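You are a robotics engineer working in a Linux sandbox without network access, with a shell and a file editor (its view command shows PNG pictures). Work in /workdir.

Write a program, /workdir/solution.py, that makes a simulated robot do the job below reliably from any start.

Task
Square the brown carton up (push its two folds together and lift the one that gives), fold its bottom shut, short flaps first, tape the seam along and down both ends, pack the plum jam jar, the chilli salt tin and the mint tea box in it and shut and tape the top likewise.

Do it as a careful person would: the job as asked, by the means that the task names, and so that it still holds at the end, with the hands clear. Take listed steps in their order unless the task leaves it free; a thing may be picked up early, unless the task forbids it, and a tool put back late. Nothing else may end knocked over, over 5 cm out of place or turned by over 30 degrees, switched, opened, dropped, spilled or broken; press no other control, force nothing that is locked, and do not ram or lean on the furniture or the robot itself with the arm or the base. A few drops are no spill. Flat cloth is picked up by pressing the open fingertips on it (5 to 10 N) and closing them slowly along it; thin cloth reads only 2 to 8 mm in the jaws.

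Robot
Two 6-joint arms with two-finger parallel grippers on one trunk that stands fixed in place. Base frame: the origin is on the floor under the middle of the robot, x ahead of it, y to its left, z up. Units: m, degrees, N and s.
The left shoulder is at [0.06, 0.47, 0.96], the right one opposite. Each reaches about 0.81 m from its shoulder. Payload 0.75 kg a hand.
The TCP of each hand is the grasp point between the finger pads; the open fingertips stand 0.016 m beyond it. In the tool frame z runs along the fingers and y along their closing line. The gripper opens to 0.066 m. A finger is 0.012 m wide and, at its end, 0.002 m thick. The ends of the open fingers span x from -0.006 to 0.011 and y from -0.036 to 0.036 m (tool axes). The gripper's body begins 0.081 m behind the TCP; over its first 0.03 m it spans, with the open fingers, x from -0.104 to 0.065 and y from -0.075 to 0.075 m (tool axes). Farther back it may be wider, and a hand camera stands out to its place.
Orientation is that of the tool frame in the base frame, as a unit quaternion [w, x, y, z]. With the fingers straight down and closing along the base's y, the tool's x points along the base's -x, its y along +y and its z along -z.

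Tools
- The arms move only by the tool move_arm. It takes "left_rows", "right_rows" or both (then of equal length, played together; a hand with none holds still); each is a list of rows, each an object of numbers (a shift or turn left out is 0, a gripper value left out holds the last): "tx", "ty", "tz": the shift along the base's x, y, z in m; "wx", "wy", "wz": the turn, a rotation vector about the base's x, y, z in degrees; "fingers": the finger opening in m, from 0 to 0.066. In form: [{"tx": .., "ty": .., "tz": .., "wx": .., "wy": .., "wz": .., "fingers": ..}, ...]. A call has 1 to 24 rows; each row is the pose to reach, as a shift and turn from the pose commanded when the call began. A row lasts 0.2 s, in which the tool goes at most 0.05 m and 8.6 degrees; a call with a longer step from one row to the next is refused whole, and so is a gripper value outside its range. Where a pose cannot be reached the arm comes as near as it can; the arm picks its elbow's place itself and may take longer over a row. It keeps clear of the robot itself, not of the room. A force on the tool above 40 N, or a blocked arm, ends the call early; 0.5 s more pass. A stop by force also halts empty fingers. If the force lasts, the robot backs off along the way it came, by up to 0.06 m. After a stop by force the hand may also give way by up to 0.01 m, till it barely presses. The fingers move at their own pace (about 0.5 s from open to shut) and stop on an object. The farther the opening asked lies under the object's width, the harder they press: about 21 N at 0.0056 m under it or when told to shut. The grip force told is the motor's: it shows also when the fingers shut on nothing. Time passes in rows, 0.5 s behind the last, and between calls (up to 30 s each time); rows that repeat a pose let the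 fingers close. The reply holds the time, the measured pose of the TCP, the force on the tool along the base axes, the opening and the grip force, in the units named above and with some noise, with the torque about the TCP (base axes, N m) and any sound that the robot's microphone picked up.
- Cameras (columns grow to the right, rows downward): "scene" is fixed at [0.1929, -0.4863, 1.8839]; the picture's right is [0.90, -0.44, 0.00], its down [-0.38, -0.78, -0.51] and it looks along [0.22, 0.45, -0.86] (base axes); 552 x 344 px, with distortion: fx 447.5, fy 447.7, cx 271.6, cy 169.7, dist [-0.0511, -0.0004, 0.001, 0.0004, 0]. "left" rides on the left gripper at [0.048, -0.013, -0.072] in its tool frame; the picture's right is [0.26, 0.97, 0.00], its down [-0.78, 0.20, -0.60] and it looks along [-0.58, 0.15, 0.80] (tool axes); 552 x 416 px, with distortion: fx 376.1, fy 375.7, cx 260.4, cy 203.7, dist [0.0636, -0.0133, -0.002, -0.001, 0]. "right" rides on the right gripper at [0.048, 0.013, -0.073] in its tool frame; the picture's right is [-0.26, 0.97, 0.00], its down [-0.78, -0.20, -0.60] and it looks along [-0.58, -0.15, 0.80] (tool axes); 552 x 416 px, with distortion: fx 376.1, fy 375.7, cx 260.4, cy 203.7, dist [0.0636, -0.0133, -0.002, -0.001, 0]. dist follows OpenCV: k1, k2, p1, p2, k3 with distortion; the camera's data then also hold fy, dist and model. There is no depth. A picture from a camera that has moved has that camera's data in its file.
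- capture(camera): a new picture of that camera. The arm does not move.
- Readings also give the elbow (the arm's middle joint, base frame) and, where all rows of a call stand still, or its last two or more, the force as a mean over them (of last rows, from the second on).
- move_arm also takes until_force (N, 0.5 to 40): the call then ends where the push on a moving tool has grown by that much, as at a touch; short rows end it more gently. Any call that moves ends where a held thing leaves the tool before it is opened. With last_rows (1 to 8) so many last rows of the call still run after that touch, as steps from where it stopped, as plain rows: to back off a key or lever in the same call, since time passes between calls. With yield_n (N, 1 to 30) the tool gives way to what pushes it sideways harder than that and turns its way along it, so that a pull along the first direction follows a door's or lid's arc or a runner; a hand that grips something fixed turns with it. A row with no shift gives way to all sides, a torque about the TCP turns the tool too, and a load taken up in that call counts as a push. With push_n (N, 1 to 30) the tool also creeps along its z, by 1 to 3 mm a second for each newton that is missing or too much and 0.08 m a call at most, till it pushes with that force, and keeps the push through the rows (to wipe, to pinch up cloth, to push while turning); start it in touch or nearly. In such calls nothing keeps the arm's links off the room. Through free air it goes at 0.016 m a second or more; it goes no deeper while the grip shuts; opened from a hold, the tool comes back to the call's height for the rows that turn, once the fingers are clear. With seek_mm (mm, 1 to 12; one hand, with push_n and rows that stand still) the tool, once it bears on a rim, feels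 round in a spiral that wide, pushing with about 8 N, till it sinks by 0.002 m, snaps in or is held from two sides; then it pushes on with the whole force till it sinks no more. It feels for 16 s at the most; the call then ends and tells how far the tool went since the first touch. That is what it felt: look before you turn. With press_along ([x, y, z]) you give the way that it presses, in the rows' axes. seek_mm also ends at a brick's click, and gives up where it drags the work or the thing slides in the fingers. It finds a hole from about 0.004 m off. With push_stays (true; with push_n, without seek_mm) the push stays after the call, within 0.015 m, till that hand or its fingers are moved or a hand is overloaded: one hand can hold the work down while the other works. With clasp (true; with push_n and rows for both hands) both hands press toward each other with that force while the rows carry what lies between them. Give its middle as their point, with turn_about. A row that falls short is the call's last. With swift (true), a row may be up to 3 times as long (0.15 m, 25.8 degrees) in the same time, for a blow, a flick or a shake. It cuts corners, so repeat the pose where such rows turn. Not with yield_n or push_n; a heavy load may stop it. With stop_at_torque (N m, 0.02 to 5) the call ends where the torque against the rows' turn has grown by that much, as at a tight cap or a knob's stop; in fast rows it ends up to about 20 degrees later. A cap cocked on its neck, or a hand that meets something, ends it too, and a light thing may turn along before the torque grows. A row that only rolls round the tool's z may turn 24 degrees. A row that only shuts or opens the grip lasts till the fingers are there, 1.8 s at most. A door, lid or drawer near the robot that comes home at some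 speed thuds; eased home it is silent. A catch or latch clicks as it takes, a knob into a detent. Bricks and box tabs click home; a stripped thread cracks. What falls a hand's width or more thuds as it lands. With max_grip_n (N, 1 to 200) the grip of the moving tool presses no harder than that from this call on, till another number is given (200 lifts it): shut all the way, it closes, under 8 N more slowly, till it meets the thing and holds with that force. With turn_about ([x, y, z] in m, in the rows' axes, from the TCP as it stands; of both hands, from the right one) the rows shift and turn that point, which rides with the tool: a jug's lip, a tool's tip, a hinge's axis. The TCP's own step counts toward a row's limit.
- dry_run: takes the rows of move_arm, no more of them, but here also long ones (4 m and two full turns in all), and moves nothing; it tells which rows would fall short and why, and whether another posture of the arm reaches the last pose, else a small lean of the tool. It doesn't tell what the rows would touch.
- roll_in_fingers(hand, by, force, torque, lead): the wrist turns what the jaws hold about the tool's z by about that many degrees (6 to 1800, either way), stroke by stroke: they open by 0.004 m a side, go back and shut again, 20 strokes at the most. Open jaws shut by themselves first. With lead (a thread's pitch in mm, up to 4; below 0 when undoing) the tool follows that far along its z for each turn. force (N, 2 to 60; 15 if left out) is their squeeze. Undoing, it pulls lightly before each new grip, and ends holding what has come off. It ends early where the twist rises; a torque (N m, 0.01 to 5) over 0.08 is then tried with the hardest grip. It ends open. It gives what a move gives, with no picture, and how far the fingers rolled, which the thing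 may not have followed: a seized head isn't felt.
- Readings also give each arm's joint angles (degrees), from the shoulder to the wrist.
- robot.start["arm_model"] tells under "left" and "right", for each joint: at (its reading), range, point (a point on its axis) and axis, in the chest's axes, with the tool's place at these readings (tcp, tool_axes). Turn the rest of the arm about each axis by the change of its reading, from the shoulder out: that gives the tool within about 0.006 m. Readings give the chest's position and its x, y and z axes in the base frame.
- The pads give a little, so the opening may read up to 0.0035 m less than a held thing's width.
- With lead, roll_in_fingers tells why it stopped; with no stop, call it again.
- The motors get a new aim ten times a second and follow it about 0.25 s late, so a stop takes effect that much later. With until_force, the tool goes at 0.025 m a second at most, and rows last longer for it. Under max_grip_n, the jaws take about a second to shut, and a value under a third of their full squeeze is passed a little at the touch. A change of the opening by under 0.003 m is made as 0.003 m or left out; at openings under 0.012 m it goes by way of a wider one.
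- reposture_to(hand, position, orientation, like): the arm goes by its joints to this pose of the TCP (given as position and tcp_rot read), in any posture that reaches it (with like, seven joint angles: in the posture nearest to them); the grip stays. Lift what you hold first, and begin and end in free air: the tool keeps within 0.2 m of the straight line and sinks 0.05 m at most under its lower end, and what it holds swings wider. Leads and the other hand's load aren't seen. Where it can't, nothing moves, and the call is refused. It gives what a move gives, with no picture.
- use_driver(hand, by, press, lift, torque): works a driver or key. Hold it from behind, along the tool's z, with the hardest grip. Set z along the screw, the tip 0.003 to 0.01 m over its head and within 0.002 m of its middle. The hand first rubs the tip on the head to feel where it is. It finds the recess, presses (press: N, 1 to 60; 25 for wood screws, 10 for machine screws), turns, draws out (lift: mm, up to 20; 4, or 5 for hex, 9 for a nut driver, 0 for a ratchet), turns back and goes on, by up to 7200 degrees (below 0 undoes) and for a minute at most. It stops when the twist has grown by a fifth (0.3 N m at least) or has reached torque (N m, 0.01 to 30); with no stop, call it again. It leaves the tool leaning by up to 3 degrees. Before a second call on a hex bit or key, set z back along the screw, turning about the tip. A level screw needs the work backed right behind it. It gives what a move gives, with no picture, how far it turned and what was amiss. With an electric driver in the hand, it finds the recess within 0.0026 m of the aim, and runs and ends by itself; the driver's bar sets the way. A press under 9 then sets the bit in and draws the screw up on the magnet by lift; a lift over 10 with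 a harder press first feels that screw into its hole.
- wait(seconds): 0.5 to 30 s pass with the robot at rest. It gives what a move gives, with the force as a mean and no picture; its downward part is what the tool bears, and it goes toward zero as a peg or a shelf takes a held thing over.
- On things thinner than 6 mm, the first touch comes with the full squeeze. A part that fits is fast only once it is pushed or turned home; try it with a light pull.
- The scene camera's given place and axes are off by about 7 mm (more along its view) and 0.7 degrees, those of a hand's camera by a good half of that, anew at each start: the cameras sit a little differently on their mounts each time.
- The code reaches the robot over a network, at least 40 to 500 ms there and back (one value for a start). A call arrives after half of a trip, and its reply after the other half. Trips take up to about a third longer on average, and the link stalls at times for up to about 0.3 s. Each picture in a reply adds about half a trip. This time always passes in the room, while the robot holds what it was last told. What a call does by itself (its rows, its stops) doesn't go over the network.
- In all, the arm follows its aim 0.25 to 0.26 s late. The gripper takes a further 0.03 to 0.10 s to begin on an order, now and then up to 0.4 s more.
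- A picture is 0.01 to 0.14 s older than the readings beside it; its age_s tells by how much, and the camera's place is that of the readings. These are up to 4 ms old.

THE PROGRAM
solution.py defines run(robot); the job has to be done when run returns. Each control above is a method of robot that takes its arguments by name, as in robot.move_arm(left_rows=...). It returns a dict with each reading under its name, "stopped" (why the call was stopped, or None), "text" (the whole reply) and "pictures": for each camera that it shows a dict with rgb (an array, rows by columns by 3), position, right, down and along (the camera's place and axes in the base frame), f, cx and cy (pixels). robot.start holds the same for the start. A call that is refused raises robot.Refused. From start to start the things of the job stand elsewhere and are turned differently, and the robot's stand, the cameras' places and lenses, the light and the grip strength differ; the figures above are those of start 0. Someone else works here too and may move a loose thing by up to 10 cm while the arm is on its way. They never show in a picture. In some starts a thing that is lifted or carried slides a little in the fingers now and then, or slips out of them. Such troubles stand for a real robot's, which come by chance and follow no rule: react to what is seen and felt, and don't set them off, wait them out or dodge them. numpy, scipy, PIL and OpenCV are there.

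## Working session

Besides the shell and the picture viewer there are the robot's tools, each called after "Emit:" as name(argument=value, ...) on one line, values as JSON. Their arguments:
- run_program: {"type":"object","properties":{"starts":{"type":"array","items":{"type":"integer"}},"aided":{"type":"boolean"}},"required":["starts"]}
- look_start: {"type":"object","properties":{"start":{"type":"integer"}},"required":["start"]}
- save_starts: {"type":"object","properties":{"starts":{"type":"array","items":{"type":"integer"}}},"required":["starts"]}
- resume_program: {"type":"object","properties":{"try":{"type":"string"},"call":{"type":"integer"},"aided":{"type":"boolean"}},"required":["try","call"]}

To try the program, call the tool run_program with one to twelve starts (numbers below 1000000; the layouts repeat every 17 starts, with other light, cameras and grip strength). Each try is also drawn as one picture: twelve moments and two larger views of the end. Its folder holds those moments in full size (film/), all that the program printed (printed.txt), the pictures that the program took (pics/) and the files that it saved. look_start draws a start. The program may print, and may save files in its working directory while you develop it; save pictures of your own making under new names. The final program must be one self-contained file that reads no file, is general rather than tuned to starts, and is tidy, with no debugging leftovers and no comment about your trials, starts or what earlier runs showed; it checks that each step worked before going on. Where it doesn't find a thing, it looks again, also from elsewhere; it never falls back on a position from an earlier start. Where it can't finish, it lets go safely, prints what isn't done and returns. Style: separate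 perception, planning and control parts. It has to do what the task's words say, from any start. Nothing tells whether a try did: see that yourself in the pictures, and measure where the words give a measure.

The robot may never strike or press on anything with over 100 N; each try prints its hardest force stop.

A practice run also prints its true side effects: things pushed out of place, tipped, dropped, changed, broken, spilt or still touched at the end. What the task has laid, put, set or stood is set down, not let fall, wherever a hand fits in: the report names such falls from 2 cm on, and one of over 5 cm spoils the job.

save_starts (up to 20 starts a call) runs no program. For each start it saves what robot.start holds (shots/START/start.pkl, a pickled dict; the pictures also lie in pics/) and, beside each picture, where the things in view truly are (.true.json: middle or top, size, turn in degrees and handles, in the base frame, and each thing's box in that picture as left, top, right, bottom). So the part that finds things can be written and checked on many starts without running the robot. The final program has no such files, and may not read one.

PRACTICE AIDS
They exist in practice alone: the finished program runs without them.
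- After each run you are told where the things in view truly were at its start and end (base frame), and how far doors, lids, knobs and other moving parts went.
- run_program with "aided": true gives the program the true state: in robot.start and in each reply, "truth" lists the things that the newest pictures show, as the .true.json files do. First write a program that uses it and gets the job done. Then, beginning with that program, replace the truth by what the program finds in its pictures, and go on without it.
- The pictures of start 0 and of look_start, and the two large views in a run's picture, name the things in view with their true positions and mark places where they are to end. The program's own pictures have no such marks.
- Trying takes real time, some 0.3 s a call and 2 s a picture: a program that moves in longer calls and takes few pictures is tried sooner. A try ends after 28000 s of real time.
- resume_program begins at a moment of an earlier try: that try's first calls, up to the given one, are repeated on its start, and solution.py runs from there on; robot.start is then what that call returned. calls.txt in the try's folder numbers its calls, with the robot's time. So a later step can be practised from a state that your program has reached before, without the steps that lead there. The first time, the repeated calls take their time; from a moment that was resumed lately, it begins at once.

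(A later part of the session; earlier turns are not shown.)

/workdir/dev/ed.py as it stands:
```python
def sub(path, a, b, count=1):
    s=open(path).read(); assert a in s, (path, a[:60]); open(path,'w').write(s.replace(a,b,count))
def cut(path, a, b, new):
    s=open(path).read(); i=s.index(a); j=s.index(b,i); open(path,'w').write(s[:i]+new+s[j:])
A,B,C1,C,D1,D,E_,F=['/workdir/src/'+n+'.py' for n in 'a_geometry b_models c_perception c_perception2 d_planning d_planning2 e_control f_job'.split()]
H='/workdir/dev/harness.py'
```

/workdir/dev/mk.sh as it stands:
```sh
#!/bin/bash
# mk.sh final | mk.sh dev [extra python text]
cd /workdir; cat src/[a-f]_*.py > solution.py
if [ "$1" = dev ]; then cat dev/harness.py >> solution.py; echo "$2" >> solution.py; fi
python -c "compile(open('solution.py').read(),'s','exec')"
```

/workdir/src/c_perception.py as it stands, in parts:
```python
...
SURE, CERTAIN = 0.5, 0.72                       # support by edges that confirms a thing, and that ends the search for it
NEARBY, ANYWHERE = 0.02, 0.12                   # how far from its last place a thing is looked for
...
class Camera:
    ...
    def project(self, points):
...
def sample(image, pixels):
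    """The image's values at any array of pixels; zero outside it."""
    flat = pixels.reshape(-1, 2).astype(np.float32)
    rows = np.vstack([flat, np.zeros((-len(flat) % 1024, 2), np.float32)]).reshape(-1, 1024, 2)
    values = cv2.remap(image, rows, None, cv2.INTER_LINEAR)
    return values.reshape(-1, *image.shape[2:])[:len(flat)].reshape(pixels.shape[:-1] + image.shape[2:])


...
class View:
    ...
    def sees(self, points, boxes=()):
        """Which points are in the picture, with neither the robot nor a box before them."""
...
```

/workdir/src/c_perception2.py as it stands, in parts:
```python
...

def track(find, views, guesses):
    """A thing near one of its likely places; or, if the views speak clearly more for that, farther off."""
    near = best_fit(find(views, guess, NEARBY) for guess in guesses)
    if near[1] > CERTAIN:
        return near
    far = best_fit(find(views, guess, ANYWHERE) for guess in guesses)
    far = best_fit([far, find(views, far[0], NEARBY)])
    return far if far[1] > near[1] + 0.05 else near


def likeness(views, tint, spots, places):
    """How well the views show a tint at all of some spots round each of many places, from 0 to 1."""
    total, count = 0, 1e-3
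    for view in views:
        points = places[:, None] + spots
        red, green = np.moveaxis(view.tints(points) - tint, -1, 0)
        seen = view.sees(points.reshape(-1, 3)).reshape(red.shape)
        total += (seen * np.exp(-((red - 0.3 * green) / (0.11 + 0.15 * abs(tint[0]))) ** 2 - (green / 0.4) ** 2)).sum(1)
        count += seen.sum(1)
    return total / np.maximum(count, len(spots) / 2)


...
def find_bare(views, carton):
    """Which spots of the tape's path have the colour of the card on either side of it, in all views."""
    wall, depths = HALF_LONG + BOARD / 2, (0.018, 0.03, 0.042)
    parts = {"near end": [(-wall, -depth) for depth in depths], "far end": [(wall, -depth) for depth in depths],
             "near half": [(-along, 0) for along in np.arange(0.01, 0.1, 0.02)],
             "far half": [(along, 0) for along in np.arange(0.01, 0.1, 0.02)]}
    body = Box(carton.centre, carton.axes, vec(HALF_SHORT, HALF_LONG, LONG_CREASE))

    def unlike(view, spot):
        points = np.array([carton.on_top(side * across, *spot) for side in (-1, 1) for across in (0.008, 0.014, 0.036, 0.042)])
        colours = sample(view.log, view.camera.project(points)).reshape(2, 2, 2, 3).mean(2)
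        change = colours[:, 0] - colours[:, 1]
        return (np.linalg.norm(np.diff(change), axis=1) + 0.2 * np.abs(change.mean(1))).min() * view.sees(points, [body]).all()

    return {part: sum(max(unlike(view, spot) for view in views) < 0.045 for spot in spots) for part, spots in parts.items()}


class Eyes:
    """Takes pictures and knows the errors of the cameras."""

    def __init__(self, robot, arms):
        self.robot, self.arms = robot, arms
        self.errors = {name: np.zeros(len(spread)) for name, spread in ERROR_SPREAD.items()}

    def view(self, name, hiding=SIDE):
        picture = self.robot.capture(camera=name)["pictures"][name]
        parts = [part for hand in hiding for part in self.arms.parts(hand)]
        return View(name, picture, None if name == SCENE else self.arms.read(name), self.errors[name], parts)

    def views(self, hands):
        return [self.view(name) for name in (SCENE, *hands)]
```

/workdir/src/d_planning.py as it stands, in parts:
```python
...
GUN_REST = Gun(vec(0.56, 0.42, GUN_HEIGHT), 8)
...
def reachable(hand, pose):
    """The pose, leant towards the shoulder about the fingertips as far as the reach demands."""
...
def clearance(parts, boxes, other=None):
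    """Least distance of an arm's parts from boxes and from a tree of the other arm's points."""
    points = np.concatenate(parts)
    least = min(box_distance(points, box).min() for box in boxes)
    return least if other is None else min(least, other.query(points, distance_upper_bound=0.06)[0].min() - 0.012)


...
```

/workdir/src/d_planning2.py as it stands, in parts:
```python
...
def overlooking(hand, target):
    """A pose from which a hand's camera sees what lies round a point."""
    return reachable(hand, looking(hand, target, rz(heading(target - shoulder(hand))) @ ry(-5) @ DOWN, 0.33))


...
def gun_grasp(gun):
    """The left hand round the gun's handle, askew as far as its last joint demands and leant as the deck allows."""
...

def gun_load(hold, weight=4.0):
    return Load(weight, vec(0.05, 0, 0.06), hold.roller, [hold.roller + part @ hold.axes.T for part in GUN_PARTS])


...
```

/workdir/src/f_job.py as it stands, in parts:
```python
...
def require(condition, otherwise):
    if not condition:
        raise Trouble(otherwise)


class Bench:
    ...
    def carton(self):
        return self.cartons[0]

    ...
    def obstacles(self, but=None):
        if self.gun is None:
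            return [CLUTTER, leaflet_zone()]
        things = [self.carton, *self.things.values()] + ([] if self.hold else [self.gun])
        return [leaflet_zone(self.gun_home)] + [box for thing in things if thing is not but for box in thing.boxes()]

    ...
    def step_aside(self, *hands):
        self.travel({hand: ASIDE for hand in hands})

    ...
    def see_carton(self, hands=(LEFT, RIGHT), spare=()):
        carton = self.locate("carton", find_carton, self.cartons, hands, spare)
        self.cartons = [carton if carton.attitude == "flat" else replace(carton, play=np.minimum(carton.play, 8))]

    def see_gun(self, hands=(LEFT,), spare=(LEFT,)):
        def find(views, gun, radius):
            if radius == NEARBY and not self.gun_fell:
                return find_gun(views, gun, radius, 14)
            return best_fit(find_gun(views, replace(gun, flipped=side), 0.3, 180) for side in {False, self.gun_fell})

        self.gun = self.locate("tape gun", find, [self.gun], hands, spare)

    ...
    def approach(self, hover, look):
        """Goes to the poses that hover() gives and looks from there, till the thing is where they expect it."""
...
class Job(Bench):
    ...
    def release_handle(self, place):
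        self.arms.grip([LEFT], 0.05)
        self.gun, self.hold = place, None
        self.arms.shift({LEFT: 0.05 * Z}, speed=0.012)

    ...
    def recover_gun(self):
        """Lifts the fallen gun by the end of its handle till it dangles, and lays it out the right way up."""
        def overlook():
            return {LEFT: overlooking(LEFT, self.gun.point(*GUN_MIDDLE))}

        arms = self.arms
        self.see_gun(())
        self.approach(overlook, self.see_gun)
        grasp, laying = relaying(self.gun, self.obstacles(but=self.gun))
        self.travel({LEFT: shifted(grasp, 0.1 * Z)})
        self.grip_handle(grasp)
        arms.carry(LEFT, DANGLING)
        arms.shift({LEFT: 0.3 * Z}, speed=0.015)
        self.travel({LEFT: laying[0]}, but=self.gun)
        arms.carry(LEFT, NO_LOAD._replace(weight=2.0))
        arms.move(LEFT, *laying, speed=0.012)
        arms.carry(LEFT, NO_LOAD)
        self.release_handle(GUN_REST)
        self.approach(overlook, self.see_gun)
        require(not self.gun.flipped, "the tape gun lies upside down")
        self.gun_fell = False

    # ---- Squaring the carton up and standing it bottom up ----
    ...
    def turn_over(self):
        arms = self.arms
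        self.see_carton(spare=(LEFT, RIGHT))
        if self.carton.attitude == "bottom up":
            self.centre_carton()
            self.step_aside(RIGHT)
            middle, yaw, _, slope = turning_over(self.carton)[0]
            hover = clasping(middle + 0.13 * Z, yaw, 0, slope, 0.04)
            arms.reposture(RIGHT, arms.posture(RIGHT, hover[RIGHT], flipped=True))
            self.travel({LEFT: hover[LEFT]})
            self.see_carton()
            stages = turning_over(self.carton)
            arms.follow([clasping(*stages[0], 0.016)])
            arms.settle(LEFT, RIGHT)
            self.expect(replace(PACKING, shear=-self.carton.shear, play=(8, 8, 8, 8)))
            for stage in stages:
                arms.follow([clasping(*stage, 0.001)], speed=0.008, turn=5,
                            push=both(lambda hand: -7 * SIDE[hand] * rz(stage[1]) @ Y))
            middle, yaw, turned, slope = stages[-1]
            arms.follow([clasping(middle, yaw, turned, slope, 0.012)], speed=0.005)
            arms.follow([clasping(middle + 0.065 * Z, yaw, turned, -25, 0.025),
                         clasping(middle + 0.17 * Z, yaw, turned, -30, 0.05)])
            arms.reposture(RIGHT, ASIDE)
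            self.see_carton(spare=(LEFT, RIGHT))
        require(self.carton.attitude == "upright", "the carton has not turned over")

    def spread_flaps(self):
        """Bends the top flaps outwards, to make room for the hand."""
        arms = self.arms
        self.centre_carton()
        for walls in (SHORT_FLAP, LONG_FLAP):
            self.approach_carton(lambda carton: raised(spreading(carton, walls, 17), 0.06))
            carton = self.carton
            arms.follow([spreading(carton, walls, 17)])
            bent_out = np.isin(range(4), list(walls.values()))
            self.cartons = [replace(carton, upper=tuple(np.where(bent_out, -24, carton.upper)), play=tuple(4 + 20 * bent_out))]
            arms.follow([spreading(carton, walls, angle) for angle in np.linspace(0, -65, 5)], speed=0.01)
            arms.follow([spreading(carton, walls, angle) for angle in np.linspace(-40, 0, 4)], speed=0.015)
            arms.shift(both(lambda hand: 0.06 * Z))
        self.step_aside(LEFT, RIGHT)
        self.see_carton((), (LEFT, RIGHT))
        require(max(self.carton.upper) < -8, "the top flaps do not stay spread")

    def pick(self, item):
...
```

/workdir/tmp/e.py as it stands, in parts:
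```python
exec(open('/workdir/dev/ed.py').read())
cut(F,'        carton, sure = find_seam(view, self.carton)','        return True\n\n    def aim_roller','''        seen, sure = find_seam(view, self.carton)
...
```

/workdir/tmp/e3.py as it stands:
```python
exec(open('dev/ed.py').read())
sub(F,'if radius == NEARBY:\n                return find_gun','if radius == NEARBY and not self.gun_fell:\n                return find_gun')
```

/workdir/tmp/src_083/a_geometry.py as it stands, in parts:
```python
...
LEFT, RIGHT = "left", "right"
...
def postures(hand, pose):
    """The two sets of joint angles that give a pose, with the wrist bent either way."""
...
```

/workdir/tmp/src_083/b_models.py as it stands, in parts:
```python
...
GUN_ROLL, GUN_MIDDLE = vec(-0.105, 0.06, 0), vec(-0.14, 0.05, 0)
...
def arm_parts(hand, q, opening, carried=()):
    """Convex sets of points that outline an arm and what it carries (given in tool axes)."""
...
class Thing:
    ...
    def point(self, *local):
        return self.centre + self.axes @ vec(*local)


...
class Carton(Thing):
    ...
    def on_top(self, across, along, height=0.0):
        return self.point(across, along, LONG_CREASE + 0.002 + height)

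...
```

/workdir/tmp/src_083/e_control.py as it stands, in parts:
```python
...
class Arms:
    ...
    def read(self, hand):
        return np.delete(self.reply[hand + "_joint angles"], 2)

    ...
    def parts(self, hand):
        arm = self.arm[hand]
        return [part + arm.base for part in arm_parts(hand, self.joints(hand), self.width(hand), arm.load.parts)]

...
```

```bash
cd /workdir; cat > tmp/e1.py <<'EOF'
exec(open('/workdir/dev/ed.py').read())
sub(F,'if radius == NEARBY and not self.gun_fell:','if radius == NEARBY:')
sub(F,'''            self.step_aside(RIGHT)
            middle, yaw, _, slope''','''            self.step_aside(LEFT, RIGHT)
            middle, yaw, _, slope''')
sub(F,'''        self.step_aside(LEFT, RIGHT)
        self.see_carton((), (LEFT, RIGHT))
        require(max(self.carton.upper) < -8''','''        self.step_aside(LEFT, RIGHT)
        self.cartons = [replace(self.carton, play=(28, 28, 28, 28))]
        self.see_carton((), (LEFT, RIGHT))
        require(max(self.carton.upper) < -8''')
cut(C,'    def unlike(view, spot):','class Eyes','''    def unlike(view, points):
        colours = sample(view.log, view.camera.project(points)).reshape(2, 2, 2, 3).mean(2)
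        change = colours[:, 0] - colours[:, 1]
        return (np.linalg.norm(np.diff(change), axis=1) + 0.2 * np.abs(change.mean(1))).min()

    def bare(spot):
        points = np.array([carton.on_top(side * across, *spot) for side in (-1, 1) for across in (0.008, 0.014, 0.036, 0.042)])
        return max((unlike(view, points) for view in views if view.sees(points, [body]).all()), default=1) < 0.032

    return {part: sum(map(bare, spots)) for part, spots in parts.items()}


''')
sub(C,'"""Which spots of the tape\'s path have the colour of the card on either side of it, in all views."""','"""How many spots in each part of the tape\'s path have the colour of the card beside it, in all views of them."""')
cut(C,'def track(','def likeness(','''def track(find, views, guesses):
    """A thing near one of its likely places; or, if the views speak clearly more for that, farther off."""
    def likeliest(fits):
        return max(enumerate(fits), key=lambda pair: pair[1][1] + 0.05 * (pair[0] == 0))[1]

    near = likeliest(find(views, guess, NEARBY) for guess in guesses)
    if near[1] > CERTAIN:
        return near
    far = likeliest(find(views, guess, ANYWHERE) for guess in guesses)
    return likeliest([near, far, find(views, far[0], NEARBY)])


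''')
sub(F,'''        """Lifts the fallen gun by the end of its handle till it dangles, and lays it out the right way up."""
        def overlook():
            return {LEFT: overlooking(LEFT, self.gun.point(*GUN_MIDDLE))}

        arms = self.arms
        self.see_gun(())
        self.approach(overlook, self.see_gun)
        grasp, laying''','''        """Finds the fallen gun, and sees to it that the left hand can take it again."""
        def overlook():
            return {LEFT: overlooking(LEFT, self.gun.point(*GUN_MIDDLE))}

        self.see_gun(())
        self.approach(overlook, self.see_gun)
        if not handy(self.gun, self.obstacles(but=self.gun)):
            self.relay_gun()
            self.approach(overlook, self.see_gun)
        require(handy(self.gun, self.obstacles(but=self.gun)), "the tape gun does not lie ready to hand")
        self.gun_fell = False

    def relay_gun(self):
        """Lifts the gun by the end of its handle till it dangles, and lays it out the right way up."""
        arms = self.arms
        grasp, laying''')
sub(F,'''        self.release_handle(GUN_REST)
        self.approach(overlook, self.see_gun)
        require(not self.gun.flipped, "the tape gun lies upside down")
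        self.gun_fell = False
''','''        self.release_handle(GUN_REST)
''')
sub(D,'def gun_load(','''def handy(gun, others):
    """Whether the left hand can take the gun as it lies."""
    with suppress(OutOfReach):
        q = postures(LEFT, reachable(LEFT, gun_grasp(gun)))[0]
        return not gun.flipped and clearance(arm_parts(LEFT, q, 0.05), others) > 0.008
    return False


def gun_load(''')
EOF
python tmp/e1.py; dev/mk.sh dev; cat dev/m1.py | head -50; python dev/m1.py 9 2 2>&1 | tail
```

```text
exec(open('/workdir/dev/lib.py').read()); exec(open('/workdir/dev/mock2.py').read())
import inspect, traceback
def stack(): return [f.function for f in inspect.stack(0)]
class Mock3(Mock):
    def __init__(s,n): super().__init__(n); s.held={h:0 for h in SIDE}; s.worst={}; s.job=None; s.calls=0
    def move_arm(s,**k):
        st=stack(); name=next((f for f in st[1:] if hasattr(Job,f) and f not in('travel','roll','approach','approach_carton','step_aside','__init__')),'?')+('/t' if 'travel' in st else '')
        if 'max_grip_n' in k:
            if 'take_gun' in st: s.held[LEFT]=.021
            elif 'pick' in st: s.held[RIGHT]=.05
        n=len(k.get('left_rows') or k.get('right_rows')); assert n<=24
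        o=dict(s.cmd)
        for i in range(n):
            for h in SIDE:
                if not k.get(h+'_rows'): continue
                r=k[h+'_rows'][i]
                c=Pose(o[h].p+vec(r['tx'],r['ty'],r['tz']),from_rotvec([r['wx'],r['wy'],r['wz']])@o[h].R,0); assert 0<=r['fingers']<=.066
                assert np.linalg.norm(c.p-s.cmd[h].p)<.05 and np.linalg.norm(to_rotvec(c.R@s.cmd[h].R.T))<8.6
                s.cmd[h]=c; q=nearest_posture(h,c,s.q[h])
                if r['fingers']>s.held[h]: s.held[h]=0
                s.w[h]=max(r['fingers'],s.held[h])
                if np.abs(q-s.q[h]).max()>20: print('  jump',name,h,s.q[h].round(),q.round())
                s.q[h]=q
            s.check(name)
        s.calls+=1
        r=s.rep(.2*n+.6); r['text']='heard: rip rip snap'; return r
    def check(s,name):
        j=s.job; P={h:np.concatenate(arm_parts(h,s.q[h]-sag(h,s.q[h]),s.w[h],j.arms.arm[h].load.parts)) for h in SIDE}
        d={'hands':cKDTree(P[LEFT]).query(P[RIGHT],distance_upper_bound=.05)[0].min()}
        for h in SIDE:
            d['deck'+h[0]]=box_distance(P[h],ROOM[1]).min(); d['back'+h[0]]=box_distance(P[h],leaflet_zone()).min(); d['joint'+h[0]]=joint_margin(s.q[h])/400
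            if j.gun is not None:
                if not j.hold and 'gun' not in name: d['gun'+h[0]]=clearance([P[h]],j.gun.boxes())
                if j.things and name[:4] not in ('pack','pick','set_'): d['things'+h[0]]=clearance([P[h]],[b for t in j.things.values() for b in t.boxes()])
                if 'gun' in name or name[:4] in ('pack','pick','set_') or 'check' in name: d['carton'+h[0]]=clearance([P[h]],j.carton.boxes())
        for k,v in d.items():
            if v<s.worst.get((name,k),.012): s.worst[name,k]=v
class MJob(Job):
    def survey(s):
        T=truths(s.n); s.travel(both(lambda h:PARKED)); s.cartons=[true_flat(T)]; s.gun=true_gun(T); ti=true_items(T); s.things={i:ti[i.name] for i in ITEMS}
    def locate(s,name,find,guesses,hands,spare): return guesses[0]
find_roller=lambda v,r,a:(r,1); find_seam=lambda v,c:(c,1); find_bare=lambda v,c:{}
_fs=find_standing; find_standing=lambda views,thing,radius:(thing,1)
Eyes.view=lambda s,name,hiding=0:None
Arms.pose=Arms.goal
if os.path.exists('/workdir/dev/m1_extra.py'): exec(open('/workdir/dev/m1_extra.py').read())
for n in map(int,sys.argv[1:]):
    r=Mock3(n); j=MJob(r); j.n=n; r.job=j; t=time.time(); times=[]
    try:
        for name,step in j.steps(): step(); times.append(round(r.r['t']))
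9 t [4, 63, 91, 231, 270, 303, 323, 343, 364, 513, 513, 518] calls 266 cpu 16 {'take_gun/t:cartonr': -2, 'grip_handle:gunl': -1, 'take_gun:cartonr': -2, 'take_gun:backl': 6, 'lay:hands': 2, 'tape_near_end:hands': 3, 'tape_seam:hands': 9, 'release_handle:gunl': 10, 'turn_over:jointl': 7, 'turn_over:deckr': 5, 'set_down:cartonr': -2, 'shut_top:hands': 12, 'put_gun:backl': 7}
2 t [5, 65, 93, 232, 271, 304, 324, 345, 368, 517, 517, 521] calls 266 cpu 16 {'lay_out:jointr': 8, 'feel_table:thingsr': 8, 'take_gun/t:cartonr': -2, 'grip_handle:gunl': -2, 'take_gun:cartonr': -2, 'lay:hands': 2, 'tape_near_end:hands': 3, 'tape_seam:hands': 9, 'release_handle:gunl': 10, 'turn_over:jointl': 7, 'turn_over:deckr': 5, 'set_down:cartonr': -1, 'shut_top:hands': 12}
```

Emit:
run_program(starts=[170,174,181,182,183,184,186,175,178,180], aided=true)

```text
start 170: the program ran to its end; ended at 472 s after 240 calls; force stops 0; side effects: none; picture: runs/084_start170/film.png
truly, at the start (base frame, m): brown carton middle [0.465, 0.12, 0.742], turned -90.0 degrees; plum jam jar middle [0.482, -0.24, 0.775], turned -94.0 degrees; brown carton inside top [0.422, 0.12, 0.818], turned -90.0 degrees; chilli salt tin middle [0.572, -0.246, 0.77], turned -94.0 degrees; mint tea box middle [0.662, -0.252, 0.777], turned -94.0 degrees; brown carton back bottom flap middle [0.378, -0.03, 0.751], turned to 0.0 degrees (shut 90.0, open 0.0); brown carton left bottom flap middle [0.382, 0.15, 0.748], turned to 0.0 degrees (shut 90.0, open 0.0); brown carton front bottom flap middle [0.378, 0.12, 0.742], turned to 0.0 degrees (shut 90.0, open 0.0); brown carton back wall middle [0.464, -0.03, 0.751], turned to 178.0 degrees (shut 90.0, open 0.0); brown carton left wall middle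 [0.465, 0.15, 0.748], turned to 2.0 degrees (shut 90.0, open 0.0); brown carton back top flap middle [0.551, -0.03, 0.751], turned to 0.0 degrees (shut 90.0, open 0.0); brown carton left top flap middle [0.547, 0.15, 0.748], turned to 0.0 degrees (shut 90.0, open 0.0); brown carton front top flap middle [0.551, 0.12, 0.742], turned to 0.0 degrees (shut 90.0, open 0.0); pantry tray middle [0.572, -0.246, 0.746], turned -94.0 degrees; red tape gun middle [0.506, 0.4, 0.769], turned 0.0 degrees
truly, at the end (base frame, m): brown carton middle [0.465, 0.12, 0.742], turned -90.0 degrees; plum jam jar middle [0.482, -0.24, 0.775], turned -94.0 degrees; brown carton inside top [0.422, 0.12, 0.818], turned -90.0 degrees; chilli salt tin middle [0.572, -0.246, 0.77], turned -94.0 degrees; mint tea box middle [0.662, -0.252, 0.777], turned -94.0 degrees; red tape gun middle [0.506, 0.4, 0.769], turned 0.0 degrees; tea towel middle [0.584, -0.501, 0.752], its own corners [[0.441, -0.362, 0.741], [0.46, -0.605, 0.741], [0.712, -0.628, 0.741], [0.709, -0.395, 0.741]], 48% lying open; brown carton left bottom flap middle [0.382, 0.15, 0.748], turned to 0.0 degrees (shut 90.0, open 0.0)
truly, parts that move: brown carton back bottom flap turns from 90 (shut) to 0 (open) degrees: 0 at the start, 0 to 0 on the way, 0 at the end; brown carton left bottom flap turns from 90 (shut) to 0 (open) degrees: 0 at the start, 0 to 0 on the way, 0 at the end; brown carton front bottom flap turns from 90 (shut) to 0 (open) degrees: 0 at the start, 0 to 0 on the way, 0 at the end; brown carton back wall turns from 90 (shut) to 0 (open) degrees: 178 at the start, 178 to 178 on the way, 178 at the end; brown carton left wall turns from 90 (shut) to 0 (open) degrees: 2 at the start, 2 to 2 on the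 way, 2 at the end; brown carton back top flap turns from 90 (shut) to 0 (open) degrees: 0 at the start, 0 to 0 on the way, 0 at the end; brown carton left top flap turns from 90 (shut) to 0 (open) degrees: 0 at the start, 0 to 0 on the way, 0 at the end; brown carton front top flap turns from 90 (shut) to 0 (open) degrees: 0 at the start, 0 to 0 on the way, 0 at the end
Trouble in finding the things: the tape gun is not to be seen.
Trouble in finding the things: the tape gun is not to be seen.
Trouble in finding the things: the tape gun is not to be seen.
Trouble in finding the things: the tape gun is not to be seen.
Not done: finding the things; squaring the carton up; standing it bottom up; shutting and taping its bottom; turning it over; spreading its top flaps; packing the plum jam jar; packing the chilli salt tin; packing the mint tea box; shutting and taping its top; putting the tape gun back; taking the hands away.

start 174: the program ran to its end; ended at 1074 s after 561 calls; force stops 0; side effects: none; picture: runs/084_start174/film.png
truly, at the start (base frame, m): brown carton middle [0.393, 0.054, 0.742], turned -87.0 degrees; plum jam jar middle [0.55, -0.265, 0.775], turned 103.0 degrees; brown carton inside top [0.351, 0.051, 0.818], turned -87.0 degrees; chilli salt tin middle [0.463, -0.285, 0.77], turned 103.0 degrees; mint tea box middle [0.375, -0.305, 0.777], turned 103.0 degrees; brown carton left bottom flap middle [0.309, 0.079, 0.748], turned to 0.0 degrees (shut 90.0, open 0.0); brown carton left wall middle [0.391, 0.084, 0.748], turned to 2.0 degrees (shut 90.0, open 0.0); pantry tray middle [0.463, -0.285, 0.746], turned 103.0 degrees; brown carton front bottom flap middle [0.306, 0.049, 0.742], turned to 0.0 degrees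 (shut 90.0, open 0.0); brown carton left top flap middle [0.473, 0.089, 0.748], turned to 0.0 degrees (shut 90.0, open 0.0); brown carton front top flap middle [0.479, 0.059, 0.742], turned to 0.0 degrees (shut 90.0, open 0.0); brown carton back bottom flap middle [0.315, -0.101, 0.751], turned to 0.0 degrees (shut 90.0, open 0.0); brown carton back wall middle [0.401, -0.096, 0.751], turned to 178.0 degrees (shut 90.0, open 0.0); brown carton right wall middle [0.403, -0.126, 0.744], turned to 2.0 degrees (shut 90.0, open 0.0); brown carton right top flap middle [0.485, -0.121, 0.744], turned to -0.0 degrees (shut 90.0, open 0.0); brown carton back top flap middle [0.488, -0.091, 0.751], turned to 0.0 degrees (shut 90.0, open 0.0)
truly, at the end (base frame, m): brown carton middle [0.44, -0.036, 0.79], turned -129.0 degrees; red tape gun middle [0.472, 0.299, 0.769], turned -1.0 degrees; brown carton left wall middle [0.448, 0.095, 0.79], turned to 90.1 degrees (shut 90.0, open 0.0); brown carton left top flap middle [0.424, 0.066, 0.834], turned to 90.0 degrees (shut 90.0, open 0.0); brown carton back top flap middle [0.351, 0.037, 0.838], turned to 90.3 degrees (shut 90.0, open 0.0); brown carton back wall middle [0.321, 0.062, 0.79], turned to 89.9 degrees (shut 90.0, open 0.0); brown carton front top flap middle [0.41, -0.012, 0.838], turned to 89.8 degrees (shut 90.0, open 0.0); brown carton right top flap middle [0.337, -0.041, 0.834], turned to 90.0 degrees (shut 90.0, open 0.0); tea towel middle [0.534, -0.551, 0.752], its own corners [[0.391, -0.412, 0.741], [0.41, -0.655, 0.741], [0.662, -0.678, 0.741], [0.659, -0.445, 0.741]], 48% lying open; pantry tray middle [0.463, -0.285, 0.746], turned 103.0 degrees; brown carton right wall middle [0.313, -0.07, 0.79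], turned to 90.1 degrees (shut 90.0, open 0.0)
truly, parts that move: brown carton left bottom flap turns from 90 (shut) to 0 (open) degrees: 0 at the start, 0 to 148 on the way, 89.7 at the end; brown carton left wall turns from 90 (shut) to 0 (open) degrees: 2 at the start, 2 to 135 on the way, 90.1 at the end; brown carton front bottom flap turns from 90 (shut) to 0 (open) degrees: 0 at the start, 0 to 90.5 on the way, 90 at the end; brown carton left top flap turns from 90 (shut) to 0 (open) degrees: 0 at the start, -54.4 to 109.3 on the way, 90 at the end; brown carton front top flap turns from 90 (shut) to 0 (open) degrees: 0 at the start, -47.2 to 89.9 on the way, 89.8 at the end; brown carton back bottom flap turns from 90 (shut) to 0 (open) degrees: 0 at the start, 0 to 90 on the way, 90 at the end; brown carton back wall turns from 90 (shut) to 0 (open) degrees: 178 at the start, 45 to 178 on the way, 89.9 at the end; brown carton right wall turns from 90 (shut) to 0 (open) degrees: 2 at the start, 2 to 92.3 on the way, 90.1 at the end
Trouble in shutting and taping its top: a move was cut short: stopped in row 4 (left hand): the held thing left the tool; the commanded pose is now the measured one.
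Trouble in letting go: a thing does not stay where it is.
Trouble in letting go: a thing does not stay where it is.
Trouble in letting go: a thing does not stay where it is.
Not done: shutting and taping its top; putting the tape gun back; taking the hands away.

start 181: the program ran to its end; ended at 907 s after 487 calls; force stops 0; side effects: none; picture: runs/084_start181/film.png
truly, at the start (base frame, m): brown carton middle [0.471, 0.203, 0.742], turned -92.0 degrees; plum jam jar middle [0.646, -0.296, 0.775], turned 81.0 degrees; brown carton inside top [0.429, 0.205, 0.818], turned -92.0 degrees; chilli salt tin middle [0.557, -0.282, 0.77], turned 81.0 degrees; mint tea box middle [0.468, -0.268, 0.777], turned 81.0 degrees; brown carton front bottom flap middle [0.385, 0.206, 0.742], turned to 0.0 degrees (shut 90.0, open 0.0); brown carton back bottom flap middle [0.38, 0.056, 0.751], turned to 0.0 degrees (shut 90.0, open 0.0); brown carton left bottom flap middle [0.39, 0.236, 0.748], turned to 0.0 degrees (shut 90.0, open 0.0); brown carton right bottom flap middle [0.383, 0.026, 0.744], turned to -0.0 degrees (shut 90.0, open 0.0); brown carton back wall middle [0.466, 0.053, 0.751], turned to 178.0 degrees (shut 90.0, open 0.0); brown carton left wall middle [0.472, 0.233, 0.748], turned to 2.0 degrees (shut 90.0, open 0.0); brown carton left top flap middle [0.555, 0.23, 0.748], turned to 0.0 degrees (shut 90.0, open 0.0); brown carton front top flap middle [0.558, 0.2, 0.742], turned to 0.0 degrees (shut 90.0, open 0.0); brown carton back top flap middle [0.553, 0.05, 0.751], turned to 0.0 degrees (shut 90.0, open 0.0)
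truly, at the end (base frame, m): brown carton middle [0.444, -0.034, 0.79], turned -132.0 degrees; tea towel middle [0.534, -0.501, 0.752], its own corners [[0.391, -0.362, 0.741], [0.41, -0.605, 0.741], [0.662, -0.628, 0.741], [0.659, -0.395, 0.741]], 48% lying open
truly, parts that move: brown carton front bottom flap turns from 90 (shut) to 0 (open) degrees: 0 at the start, 0 to 90.4 on the way, 90 at the end; brown carton back bottom flap turns from 90 (shut) to 0 (open) degrees: 0 at the start, -0.9 to 90.1 on the way, 90 at the end; brown carton left bottom flap turns from 90 (shut) to 0 (open) degrees: 0 at the start, -0.6 to 154.8 on the way, 89.7 at the end; brown carton right bottom flap turns from 90 (shut) to 0 (open) degrees: -0 at the start, -0.1 to 154.7 on the way, 89.7 at the end; brown carton back wall turns from 90 (shut) to 0 (open) degrees: 178 at the start, 45 to 178 on the way, 92.6 at the end; brown carton left wall turns from 90 (shut) to 0 (open) degrees: 2 at the start, 2 to 135 on the way, 87.4 at the end; brown carton left top flap turns from 90 (shut) to 0 (open) degrees: 0 at the start, -55.3 to 112.6 on the way, 90 at the end; brown carton front top flap turns from 90 (shut) to 0 (open) degrees: 0 at the start, -49.3 to 90.3 on the way, 90.3 at the end
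Trouble in spreading its top flaps: the top flaps do not stay spread.
The job is done.

start 182: the program ran to its end; ended at 1085 s after 566 calls; force stops 0; side effects: none; picture: runs/084_start182/film.png
truly, at the start (base frame, m): brown carton middle [0.457, 0.08, 0.742], turned -90.0 degrees; plum jam jar middle [0.616, -0.231, 0.775], turned 102.0 degrees; brown carton inside top [0.415, 0.08, 0.818], turned -90.0 degrees; chilli salt tin middle [0.528, -0.25, 0.77], turned 102.0 degrees; mint tea box middle [0.44, -0.268, 0.777], turned 102.0 degrees; brown carton back bottom flap middle [0.371, -0.07, 0.751], turned to 0.0 degrees (shut 90.0, open 0.0); brown carton back wall middle [0.457, -0.07, 0.751], turned to 178.0 degrees (shut 90.0, open 0.0); brown carton left bottom flap middle [0.374, 0.11, 0.748], turned to 0.0 degrees (shut 90.0, open 0.0); brown carton front bottom flap middle [0.37, 0.08, 0.742], turned to 0.0 degrees (shut 90.0, open 0.0); brown carton back top flap middle [0.543, -0.07, 0.751], turned to 0.0 degrees (shut 90.0, open 0.0); pantry tray middle [0.528, -0.25, 0.746], turned 102.0 degrees; brown carton left wall middle [0.457, 0.11, 0.748], turned to 2.0 degrees (shut 90.0, open 0.0); brown carton front top flap middle [0.543, 0.08, 0.742], turned to 0.0 degrees (shut 90.0, open 0.0); brown carton left top flap middle [0.539, 0.11, 0.748], turned to 0.0 degrees (shut 90.0, open 0.0)
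truly, at the end (base frame, m): brown carton middle [0.441, -0.035, 0.79], turned -134.0 degrees
truly, parts that move: brown carton back bottom flap turns from 90 (shut) to 0 (open) degrees: 0 at the start, 0 to 90.4 on the way, 90 at the end; brown carton back wall turns from 90 (shut) to 0 (open) degrees: 178 at the start, 45 to 178 on the way, 92.5 at the end; brown carton left bottom flap turns from 90 (shut) to 0 (open) degrees: 0 at the start, -1.4 to 154.6 on the way, 89.7 at the end; brown carton front bottom flap turns from 90 (shut) to 0 (open) degrees: 0 at the start, 0 to 90.4 on the way, 90 at the end; brown carton back top flap turns from 90 (shut) to 0 (open) degrees: 0 at the start, -45.2 to 90.3 on the way, 90.3 at the end; brown carton left wall turns from 90 (shut) to 0 (open) degrees: 2 at the start, 2 to 135 on the way, 87.5 at the end; brown carton front top flap turns from 90 (shut) to 0 (open) degrees: 0 at the start, -54.8 to 90.3 on the way, 90.2 at the end; brown carton left top flap turns from 90 (shut) to 0 (open) degrees: 0 at the start, -53.4 to 108.9 on the way, 90 at the end
Trouble in shutting and taping its top: tape is lacking at the far end.
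The job is done.

start 183: the program ran to its end; ended at 932 s after 468 calls; force stops 0; side effects: none; picture: runs/084_start183/film.png
truly, at the start (base frame, m): brown carton middle [0.419, 0.06, 0.742], turned -113.0 degrees; plum jam jar middle [0.592, -0.313, 0.775], turned 86.0 degrees; brown carton inside top [0.38, 0.076, 0.818], turned -113.0 degrees; chilli salt tin middle [0.502, -0.307, 0.77], turned 86.0 degrees; mint tea box middle [0.412, -0.301, 0.777], turned 86.0 degrees; brown carton back wall middle [0.36, -0.078, 0.751], turned to 178.0 degrees (shut 90.0, open 0.0); brown carton left bottom flap middle [0.355, 0.12, 0.748], turned to 0.0 degrees (shut 90.0, open 0.0); brown carton front bottom flap middle [0.34, 0.094, 0.742], turned to 0.0 degrees (shut 90.0, open 0.0); brown carton back bottom flap middle [0.281, -0.044, 0.751], turned to 0.0 degrees (shut 90.0, open 0.0); brown carton right top flap middle [0.424, -0.138, 0.744], turned to -0.0 degrees (shut 90.0, open 0.0); brown carton back top flap middle [0.439, -0.112, 0.751], turned to 0.0 degrees (shut 90.0, open 0.0); brown carton left wall middle [0.431, 0.087, 0.748], turned to 2.0 degrees (shut 90.0, open 0.0); pantry tray middle [0.502, -0.307, 0.746], turned 86.0 degrees; brown carton left top flap middle [0.507, 0.055, 0.748], turned to 0.0 degrees (shut 90.0, open 0.0); brown carton front top flap middle [0.498, 0.025, 0.742], turned to 0.0 degrees (shut 90.0, open 0.0)
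truly, at the end (base frame, m): brown carton middle [0.448, -0.035, 0.79], turned -128.0 degrees; tea towel middle [0.534, -0.551, 0.752], its own corners [[0.391, -0.412, 0.741], [0.41, -0.655, 0.741], [0.662, -0.678, 0.741], [0.659, -0.445, 0.741]], 48% lying open
truly, parts that move: brown carton back wall turns from 90 (shut) to 0 (open) degrees: 178 at the start, 45.4 to 178 on the way, 90 at the end; brown carton left bottom flap turns from 90 (shut) to 0 (open) degrees: 0 at the start, 0 to 155.2 on the way, 89.7 at the end; brown carton front bottom flap turns from 90 (shut) to 0 (open) degrees: 0 at the start, 0 to 90.5 on the way, 90 at the end; brown carton back bottom flap turns from 90 (shut) to 0 (open) degrees: 0 at the start, 0 to 90.5 on the way, 90.1 at the end; brown carton right top flap turns from 90 (shut) to 0 (open) degrees: -0 at the start, -49.3 to 103.3 on the way, 90 at the end; brown carton back top flap turns from 90 (shut) to 0 (open) degrees: 0 at the start, -43.7 to 90.3 on the way, 90.3 at the end; brown carton left wall turns from 90 (shut) to 0 (open) degrees: 2 at the start, 2 to 134.6 on the way, 90 at the end; brown carton left top flap turns from 90 (shut) to 0 (open) degrees: 0 at the start, -54.5 to 110.8 on the way, 90 at the end
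The job is done.

start 184: the program ran to its end; ended at 371 s after 179 calls; force stops 0; side effects: none; picture: runs/084_start184/film.png
truly, at the start (base frame, m): brown carton middle [0.445, 0.096, 0.742], turned -83.0 degrees; plum jam jar middle [0.391, -0.254, 0.775], turned -90.0 degrees; brown carton inside top [0.403, 0.091, 0.818], turned -83.0 degrees; chilli salt tin middle [0.481, -0.255, 0.77], turned -90.0 degrees; mint tea box middle [0.571, -0.255, 0.777], turned -90.0 degrees; brown carton left bottom flap middle [0.359, 0.115, 0.748], turned to 0.0 degrees (shut 90.0, open 0.0); brown carton left wall middle [0.441, 0.126, 0.748], turned to 2.0 degrees (shut 90.0, open 0.0); brown carton front bottom flap middle [0.359, 0.085, 0.742], turned to 0.0 degrees (shut 90.0, open 0.0); brown carton left top flap middle [0.523, 0.137, 0.748], turned to 0.0 degrees (shut 90.0, open 0.0); brown carton front top flap middle [0.531, 0.107, 0.742], turned to 0.0 degrees (shut 90.0, open 0.0); brown carton back bottom flap middle [0.379, -0.064, 0.751], turned to 0.0 degrees (shut 90.0, open 0.0); brown carton back wall middle [0.464, -0.052, 0.751], turned to 178.0 degrees (shut 90.0, open 0.0); brown carton back top flap middle [0.55, -0.041, 0.751], turned to 0.0 degrees (shut 90.0, open 0.0); red tape gun middle [0.514, 0.379, 0.769], turned 12.0 degrees
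truly, at the end (base frame, m): brown carton middle [0.445, 0.096, 0.742], turned -83.0 degrees; plum jam jar middle [0.391, -0.254, 0.775], turned -90.0 degrees; chilli salt tin middle [0.481, -0.255, 0.77], turned -90.0 degrees; mint tea box middle [0.571, -0.255, 0.777], turned -90.0 degrees; red tape gun middle [0.514, 0.379, 0.769], turned 12.0 degrees; tea towel middle [0.584, -0.501, 0.752], its own corners [[0.441, -0.362, 0.741], [0.46, -0.605, 0.741], [0.712, -0.628, 0.741], [0.709, -0.395, 0.741]], 48% lying open; pantry tray middle [0.481, -0.255, 0.746], turned -90.0 degrees
truly, parts that move: brown carton left bottom flap turns from 90 (shut) to 0 (open) degrees: 0 at the start, 0 to 0 on the way, 0 at the end; brown carton left wall turns from 90 (shut) to 0 (open) degrees: 2 at the start, 2 to 2 on the way, 2 at the end; brown carton front bottom flap turns from 90 (shut) to 0 (open) degrees: 0 at the start, 0 to 0 on the way, 0 at the end; brown carton left top flap turns from 90 (shut) to 0 (open) degrees: 0 at the start, 0 to 0 on the way, 0 at the end; brown carton front top flap turns from 90 (shut) to 0 (open) degrees: 0 at the start, 0 to 0 on the way, 0 at the end; brown carton back bottom flap turns from 90 (shut) to 0 (open) degrees: 0 at the start, 0 to 0 on the way, 0 at the end; brown carton back wall turns from 90 (shut) to 0 (open) degrees: 178 at the start, 178 to 178 on the way, 178 at the end; brown carton back top flap turns from 90 (shut) to 0 (open) degrees: 0 at the start, 0 to 0 on the way, 0 at the end
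Trouble in finding the things: the views of the flat carton do not agree.
Trouble in finding the things: the views of the flat carton do not agree.
Trouble in finding the things: the views of the flat carton do not agree.
Trouble in finding the things: the views of the flat carton do not agree.
Not done: finding the things; squaring the carton up; standing it bottom up; shutting and taping its bottom; turning it over; spreading its top flaps; packing the plum jam jar; packing the chilli salt tin; packing the mint tea box; shutting and taping its top; putting the tape gun back; taking the hands away.

start 186: the program ran to its end; ended at 905 s after 496 calls; force stops 0; side effects: none; picture: runs/084_start186/film.png
truly, at the start (base frame, m): brown carton middle [0.414, 0.085, 0.742], turned -90.0 degrees; plum jam jar middle [0.371, -0.257, 0.775], turned -91.0 degrees; brown carton inside top [0.372, 0.085, 0.818], turned -90.0 degrees; chilli salt tin middle [0.461, -0.258, 0.77], turned -91.0 degrees; mint tea box middle [0.55, -0.259, 0.777], turned -91.0 degrees; brown carton left bottom flap middle [0.332, 0.116, 0.748], turned to 0.0 degrees (shut 90.0, open 0.0); brown carton front bottom flap middle [0.328, 0.086, 0.742], turned to 0.0 degrees (shut 90.0, open 0.0); brown carton left wall middle [0.414, 0.115, 0.748], turned to 2.0 degrees (shut 90.0, open 0.0); brown carton left top flap middle [0.497, 0.115, 0.748], turned to 0.0 degrees (shut 90.0, open 0.0); brown carton back bottom flap middle [0.327, -0.064, 0.751], turned to 0.0 degrees (shut 90.0, open 0.0); brown carton front top flap middle [0.5, 0.085, 0.742], turned to 0.0 degrees (shut 90.0, open 0.0); brown carton back wall middle [0.414, -0.065, 0.751], turned to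 178.0 degrees (shut 90.0, open 0.0); brown carton back top flap middle [0.5, -0.065, 0.751], turned to 0.0 degrees (shut 90.0, open 0.0); pantry tray middle [0.461, -0.258, 0.746], turned -91.0 degrees; red tape gun middle [0.539, 0.337, 0.769], turned -25.0 degrees
truly, at the end (base frame, m): brown carton middle [0.437, -0.034, 0.79], turned -133.0 degrees
truly, parts that move: brown carton left bottom flap turns from 90 (shut) to 0 (open) degrees: 0 at the start, -0.2 to 154 on the way, 89.7 at the end; brown carton front bottom flap turns from 90 (shut) to 0 (open) degrees: 0 at the start, 0 to 90.4 on the way, 90 at the end; brown carton left wall turns from 90 (shut) to 0 (open) degrees: 2 at the start, 2 to 135 on the way, 87.4 at the end; brown carton left top flap turns from 90 (shut) to 0 (open) degrees: 0 at the start, -54.2 to 106.5 on the way, 90 at the end; brown carton back bottom flap turns from 90 (shut) to 0 (open) degrees: 0 at the start, 0 to 90.1 on the way, 90 at the end; brown carton front top flap turns from 90 (shut) to 0 (open) degrees: 0 at the start, -57.3 to 89.3 on the way, 89.3 at the end; brown carton back wall turns from 90 (shut) to 0 (open) degrees: 178 at the start, 45 to 178 on the way, 92.6 at the end; brown carton back top flap turns from 90 (shut) to 0 (open) degrees: 0 at the start, -44.8 to 90.3 on the way, 90.3 at the end
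Trouble in packing the plum jam jar: a move was cut short: stopped in row 6 (right hand): the held thing left the tool; the commanded pose is now the measured one.
The job is done.

start 175: the program ran to its end; ended at 925 s after 565 calls; force stops 0; side effects: none; picture: runs/084_start175/film.png
truly, at the start (base frame, m): brown carton middle [0.379, 0.173, 0.742], turned -99.0 degrees; plum jam jar middle [0.368, -0.236, 0.775], turned -87.0 degrees; brown carton inside top [0.338, 0.18, 0.818], turned -99.0 degrees; chilli salt tin middle [0.458, -0.23, 0.77], turned -87.0 degrees; mint tea box middle [0.548, -0.225, 0.777], turned -87.0 degrees; brown carton right wall middle [0.35, -0.005, 0.744], turned to 2.0 degrees (shut 90.0, open 0.0); brown carton back wall middle [0.355, 0.025, 0.751], turned to 178.0 degrees (shut 90.0, open 0.0); brown carton right top flap middle [0.431, -0.018, 0.744], turned to -0.0 degrees (shut 90.0, open 0.0); brown carton back top flap middle [0.44, 0.011, 0.751], turned to 0.0 degrees (shut 90.0, open 0.0); brown carton back bottom flap middle [0.27, 0.039, 0.751], turned to 0.0 degrees (shut 90.0, open 0.0); pantry tray middle [0.458, -0.23, 0.746], turned -87.0 degrees; brown carton left bottom flap middle [0.303, 0.216, 0.748], turned to 0.0 degrees (shut 90.0, open 0.0); brown carton left wall middle [0.384, 0.203, 0.748], turned to 2.0 degrees (shut 90.0, open 0.0); brown carton front bottom flap middle [0.294, 0.187, 0.742], turned to 0.0 degrees (shut 90.0, open 0.0); brown carton left top flap middle [0.466, 0.189, 0.748], turned to 0.0 degrees (shut 90.0, open 0.0); brown carton front top flap middle [0.464, 0.159, 0.742], turned to 0.0 degrees (shut 90.0, open 0.0)
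truly, at the end (base frame, m): brown carton middle [0.451, -0.039, 0.79], turned -130.0 degrees; red tape gun middle [0.434, 0.428, 0.769], turned 1.0 degrees
truly, parts that move: brown carton right wall turns from 90 (shut) to 0 (open) degrees: 2 at the start, 2 to 92.5 on the way, 89.8 at the end; brown carton back wall turns from 90 (shut) to 0 (open) degrees: 178 at the start, 45 to 178 on the way, 90.2 at the end; brown carton right top flap turns from 90 (shut) to 0 (open) degrees: -0 at the start, -48 to 104 on the way, 90 at the end; brown carton back top flap turns from 90 (shut) to 0 (open) degrees: 0 at the start, -44.3 to 90.3 on the way, 90.3 at the end; brown carton back bottom flap turns from 90 (shut) to 0 (open) degrees: 0 at the start, 0 to 90.5 on the way, 90.1 at the end; brown carton left bottom flap turns from 90 (shut) to 0 (open) degrees: 0 at the start, -0.5 to 155.2 on the way, 89.7 at the end; brown carton left wall turns from 90 (shut) to 0 (open) degrees: 2 at the start, 2 to 135 on the way, 89.8 at the end; brown carton front bottom flap turns from 90 (shut) to 0 (open) degrees: 0 at the start, 0 to 90.7 on the way, 90.1 at the end
Trouble in shutting and taping its bottom: tape is lacking at the far end.
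The job is done.

start 178: the program ran to its end; ended at 927 s after 494 calls; force stops 0; side effects: none; picture: runs/084_start178/film.png
truly, at the start (base frame, m): plum jam jar middle [0.368, -0.228, 0.775], turned -102.0 degrees; brown carton inside top [0.318, 0.139, 0.818], turned -109.0 degrees; chilli salt tin middle [0.456, -0.246, 0.77], turned -102.0 degrees; mint tea box middle [0.544, -0.264, 0.777], turned -102.0 degrees; brown carton left wall middle [0.368, 0.154, 0.748], turned to 2.0 degrees (shut 90.0, open 0.0); brown carton left bottom flap middle [0.29, 0.181, 0.748], turned to 0.0 degrees (shut 90.0, open 0.0); brown carton front bottom flap middle [0.277, 0.154, 0.742], turned to 0.0 degrees (shut 90.0, open 0.0); brown carton left top flap middle [0.446, 0.127, 0.748], turned to 0.0 degrees (shut 90.0, open 0.0); brown carton front top flap middle [0.44, 0.097, 0.742], turned to 0.0 degrees (shut 90.0, open 0.0); brown carton back wall middle [0.309, -0.016, 0.751], turned to 178.0 degrees (shut 90.0, open 0.0); brown carton back bottom flap middle [0.228, 0.012, 0.751], turned to 0.0 degrees (shut 90.0, open 0.0); brown carton back top flap middle [0.391, -0.045, 0.751], turned to 0.0 degrees (shut 90.0, open 0.0); brown carton right top flap middle [0.377, -0.072, 0.744], turned to -0.0 degrees (shut 90.0, open 0.0); pantry tray middle [0.456, -0.246, 0.746], turned -102.0 degrees; red tape gun middle [0.448, 0.439, 0.769], turned -22.0 degrees
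truly, at the end (base frame, m): brown carton middle [0.437, -0.035, 0.79], turned -131.0 degrees; tea towel middle [0.484, -0.501, 0.752], its own corners [[0.341, -0.362, 0.741], [0.36, -0.605, 0.741], [0.612, -0.628, 0.741], [0.609, -0.395, 0.741]], 48% lying open; red tape gun middle [0.449, 0.441, 0.769], turned -22.0 degrees
truly, parts that move: brown carton left wall turns from 90 (shut) to 0 (open) degrees: 2 at the start, 2 to 135 on the way, 90.2 at the end; brown carton left bottom flap turns from 90 (shut) to 0 (open) degrees: 0 at the start, -0.5 to 151.4 on the way, 89.7 at the end; brown carton front bottom flap turns from 90 (shut) to 0 (open) degrees: 0 at the start, 0 to 90.7 on the way, 90 at the end; brown carton left top flap turns from 90 (shut) to 0 (open) degrees: 0 at the start, -53.3 to 107.2 on the way, 90 at the end; brown carton front top flap turns from 90 (shut) to 0 (open) degrees: 0 at the start, -53.2 to 89.7 on the way, 89.7 at the end; brown carton back wall turns from 90 (shut) to 0 (open) degrees: 178 at the start, 45 to 178 on the way, 89.8 at the end; brown carton back bottom flap turns from 90 (shut) to 0 (open) degrees: 0 at the start, 0 to 89.9 on the way, 89.9 at the end; brown carton back top flap turns from 90 (shut) to 0 (open) degrees: 0 at the start, -46.5 to 90.3 on the way, 90.3 at the end
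The job is done.

start 180: the program ran to its end; ended at 950 s after 578 calls; force stops 0; side effects: none; picture: runs/084_start180/film.png
truly, at the start (base frame, m): brown carton middle [0.395, 0.052, 0.742], turned -101.0 degrees; plum jam jar middle [0.274, -0.305, 0.775], turned -83.0 degrees; brown carton inside top [0.354, 0.06, 0.818], turned -101.0 degrees; chilli salt tin middle [0.364, -0.293, 0.77], turned -83.0 degrees; mint tea box middle [0.453, -0.281, 0.777], turned -83.0 degrees; brown carton left bottom flap middle [0.32, 0.097, 0.748], turned to 0.0 degrees (shut 90.0, open 0.0); brown carton left wall middle [0.401, 0.081, 0.748], turned to 2.0 degrees (shut 90.0, open 0.0); brown carton front bottom flap middle [0.311, 0.068, 0.742], turned to 0.0 degrees (shut 90.0, open 0.0); brown carton back bottom flap middle [0.282, -0.079, 0.751], turned to 0.0 degrees (shut 90.0, open 0.0); brown carton back wall middle [0.367, -0.095, 0.751], turned to 178.0 degrees (shut 90.0, open 0.0); brown carton left top flap middle [0.482, 0.066, 0.748], turned to 0.0 degrees (shut 90.0, open 0.0); brown carton front top flap middle [0.48, 0.035, 0.742], turned to 0.0 degrees (shut 90.0, open 0.0); brown carton back top flap middle [0.451, -0.112, 0.751], turned to 0.0 degrees (shut 90.0, open 0.0); pantry tray middle [0.364, -0.293, 0.746], turned -83.0 degrees; brown carton right top flap middle [0.442, -0.141, 0.744], turned to -0.0 degrees (shut 90.0, open 0.0); red tape gun middle [0.455, 0.326, 0.769], turned -3.0 degrees
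truly, at the end (base frame, m): brown carton middle [0.642, 0.137, 0.79], turned -142.0 degrees; red tape gun middle [0.466, 0.338, 0.791], turned 6.0 degrees; tea towel middle [0.484, -0.551, 0.752], its own corners [[0.341, -0.412, 0.741], [0.36, -0.655, 0.741], [0.612, -0.678, 0.741], [0.609, -0.445, 0.741]], 48% lying open; pantry tray middle [0.364, -0.293, 0.746], turned -83.0 degrees; brown carton back wall middle [0.546, 0.258, 0.79], turned to 90.3 degrees (shut 90.0, open 0.0); brown carton back top flap middle [0.57, 0.228, 0.838], turned to 89.4 degrees (shut 90.0, open 0.0); brown carton right top flap middle [0.54, 0.155, 0.834], turned to 89.7 degrees (shut 90.0, open 0.0)
truly, parts that move: brown carton left bottom flap turns from 90 (shut) to 0 (open) degrees: 0 at the start, -0.4 to 149.5 on the way, 89.7 at the end; brown carton left wall turns from 90 (shut) to 0 (open) degrees: 2 at the start, 2 to 135 on the way, 89.8 at the end; brown carton front bottom flap turns from 90 (shut) to 0 (open) degrees: 0 at the start, 0 to 90.5 on the way, 90 at the end; brown carton back bottom flap turns from 90 (shut) to 0 (open) degrees: 0 at the start, 0 to 90 on the way, 90 at the end; brown carton back wall turns from 90 (shut) to 0 (open) degrees: 178 at the start, 45 to 178 on the way, 90.3 at the end; brown carton left top flap turns from 90 (shut) to 0 (open) degrees: 0 at the start, -51.5 to 107.1 on the way, 89.7 at the end; brown carton front top flap turns from 90 (shut) to 0 (open) degrees: 0 at the start, -56.9 to 89.5 on the way, 89.4 at the end; brown carton back top flap turns from 90 (shut) to 0 (open) degrees: 0 at the start, -42.9 to 90.3 on the way, 89.4 at the end
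Trouble in shutting and taping its top: the tape gun is not to be seen.
Trouble in shutting and taping its top: the carton is not to be seen.
Trouble in shutting and taping its top: the carton is not to be seen.
Trouble in shutting and taping its top: the carton is not to be seen.
Not done: shutting and taping its top; putting the tape gun back; taking the hands away.
```

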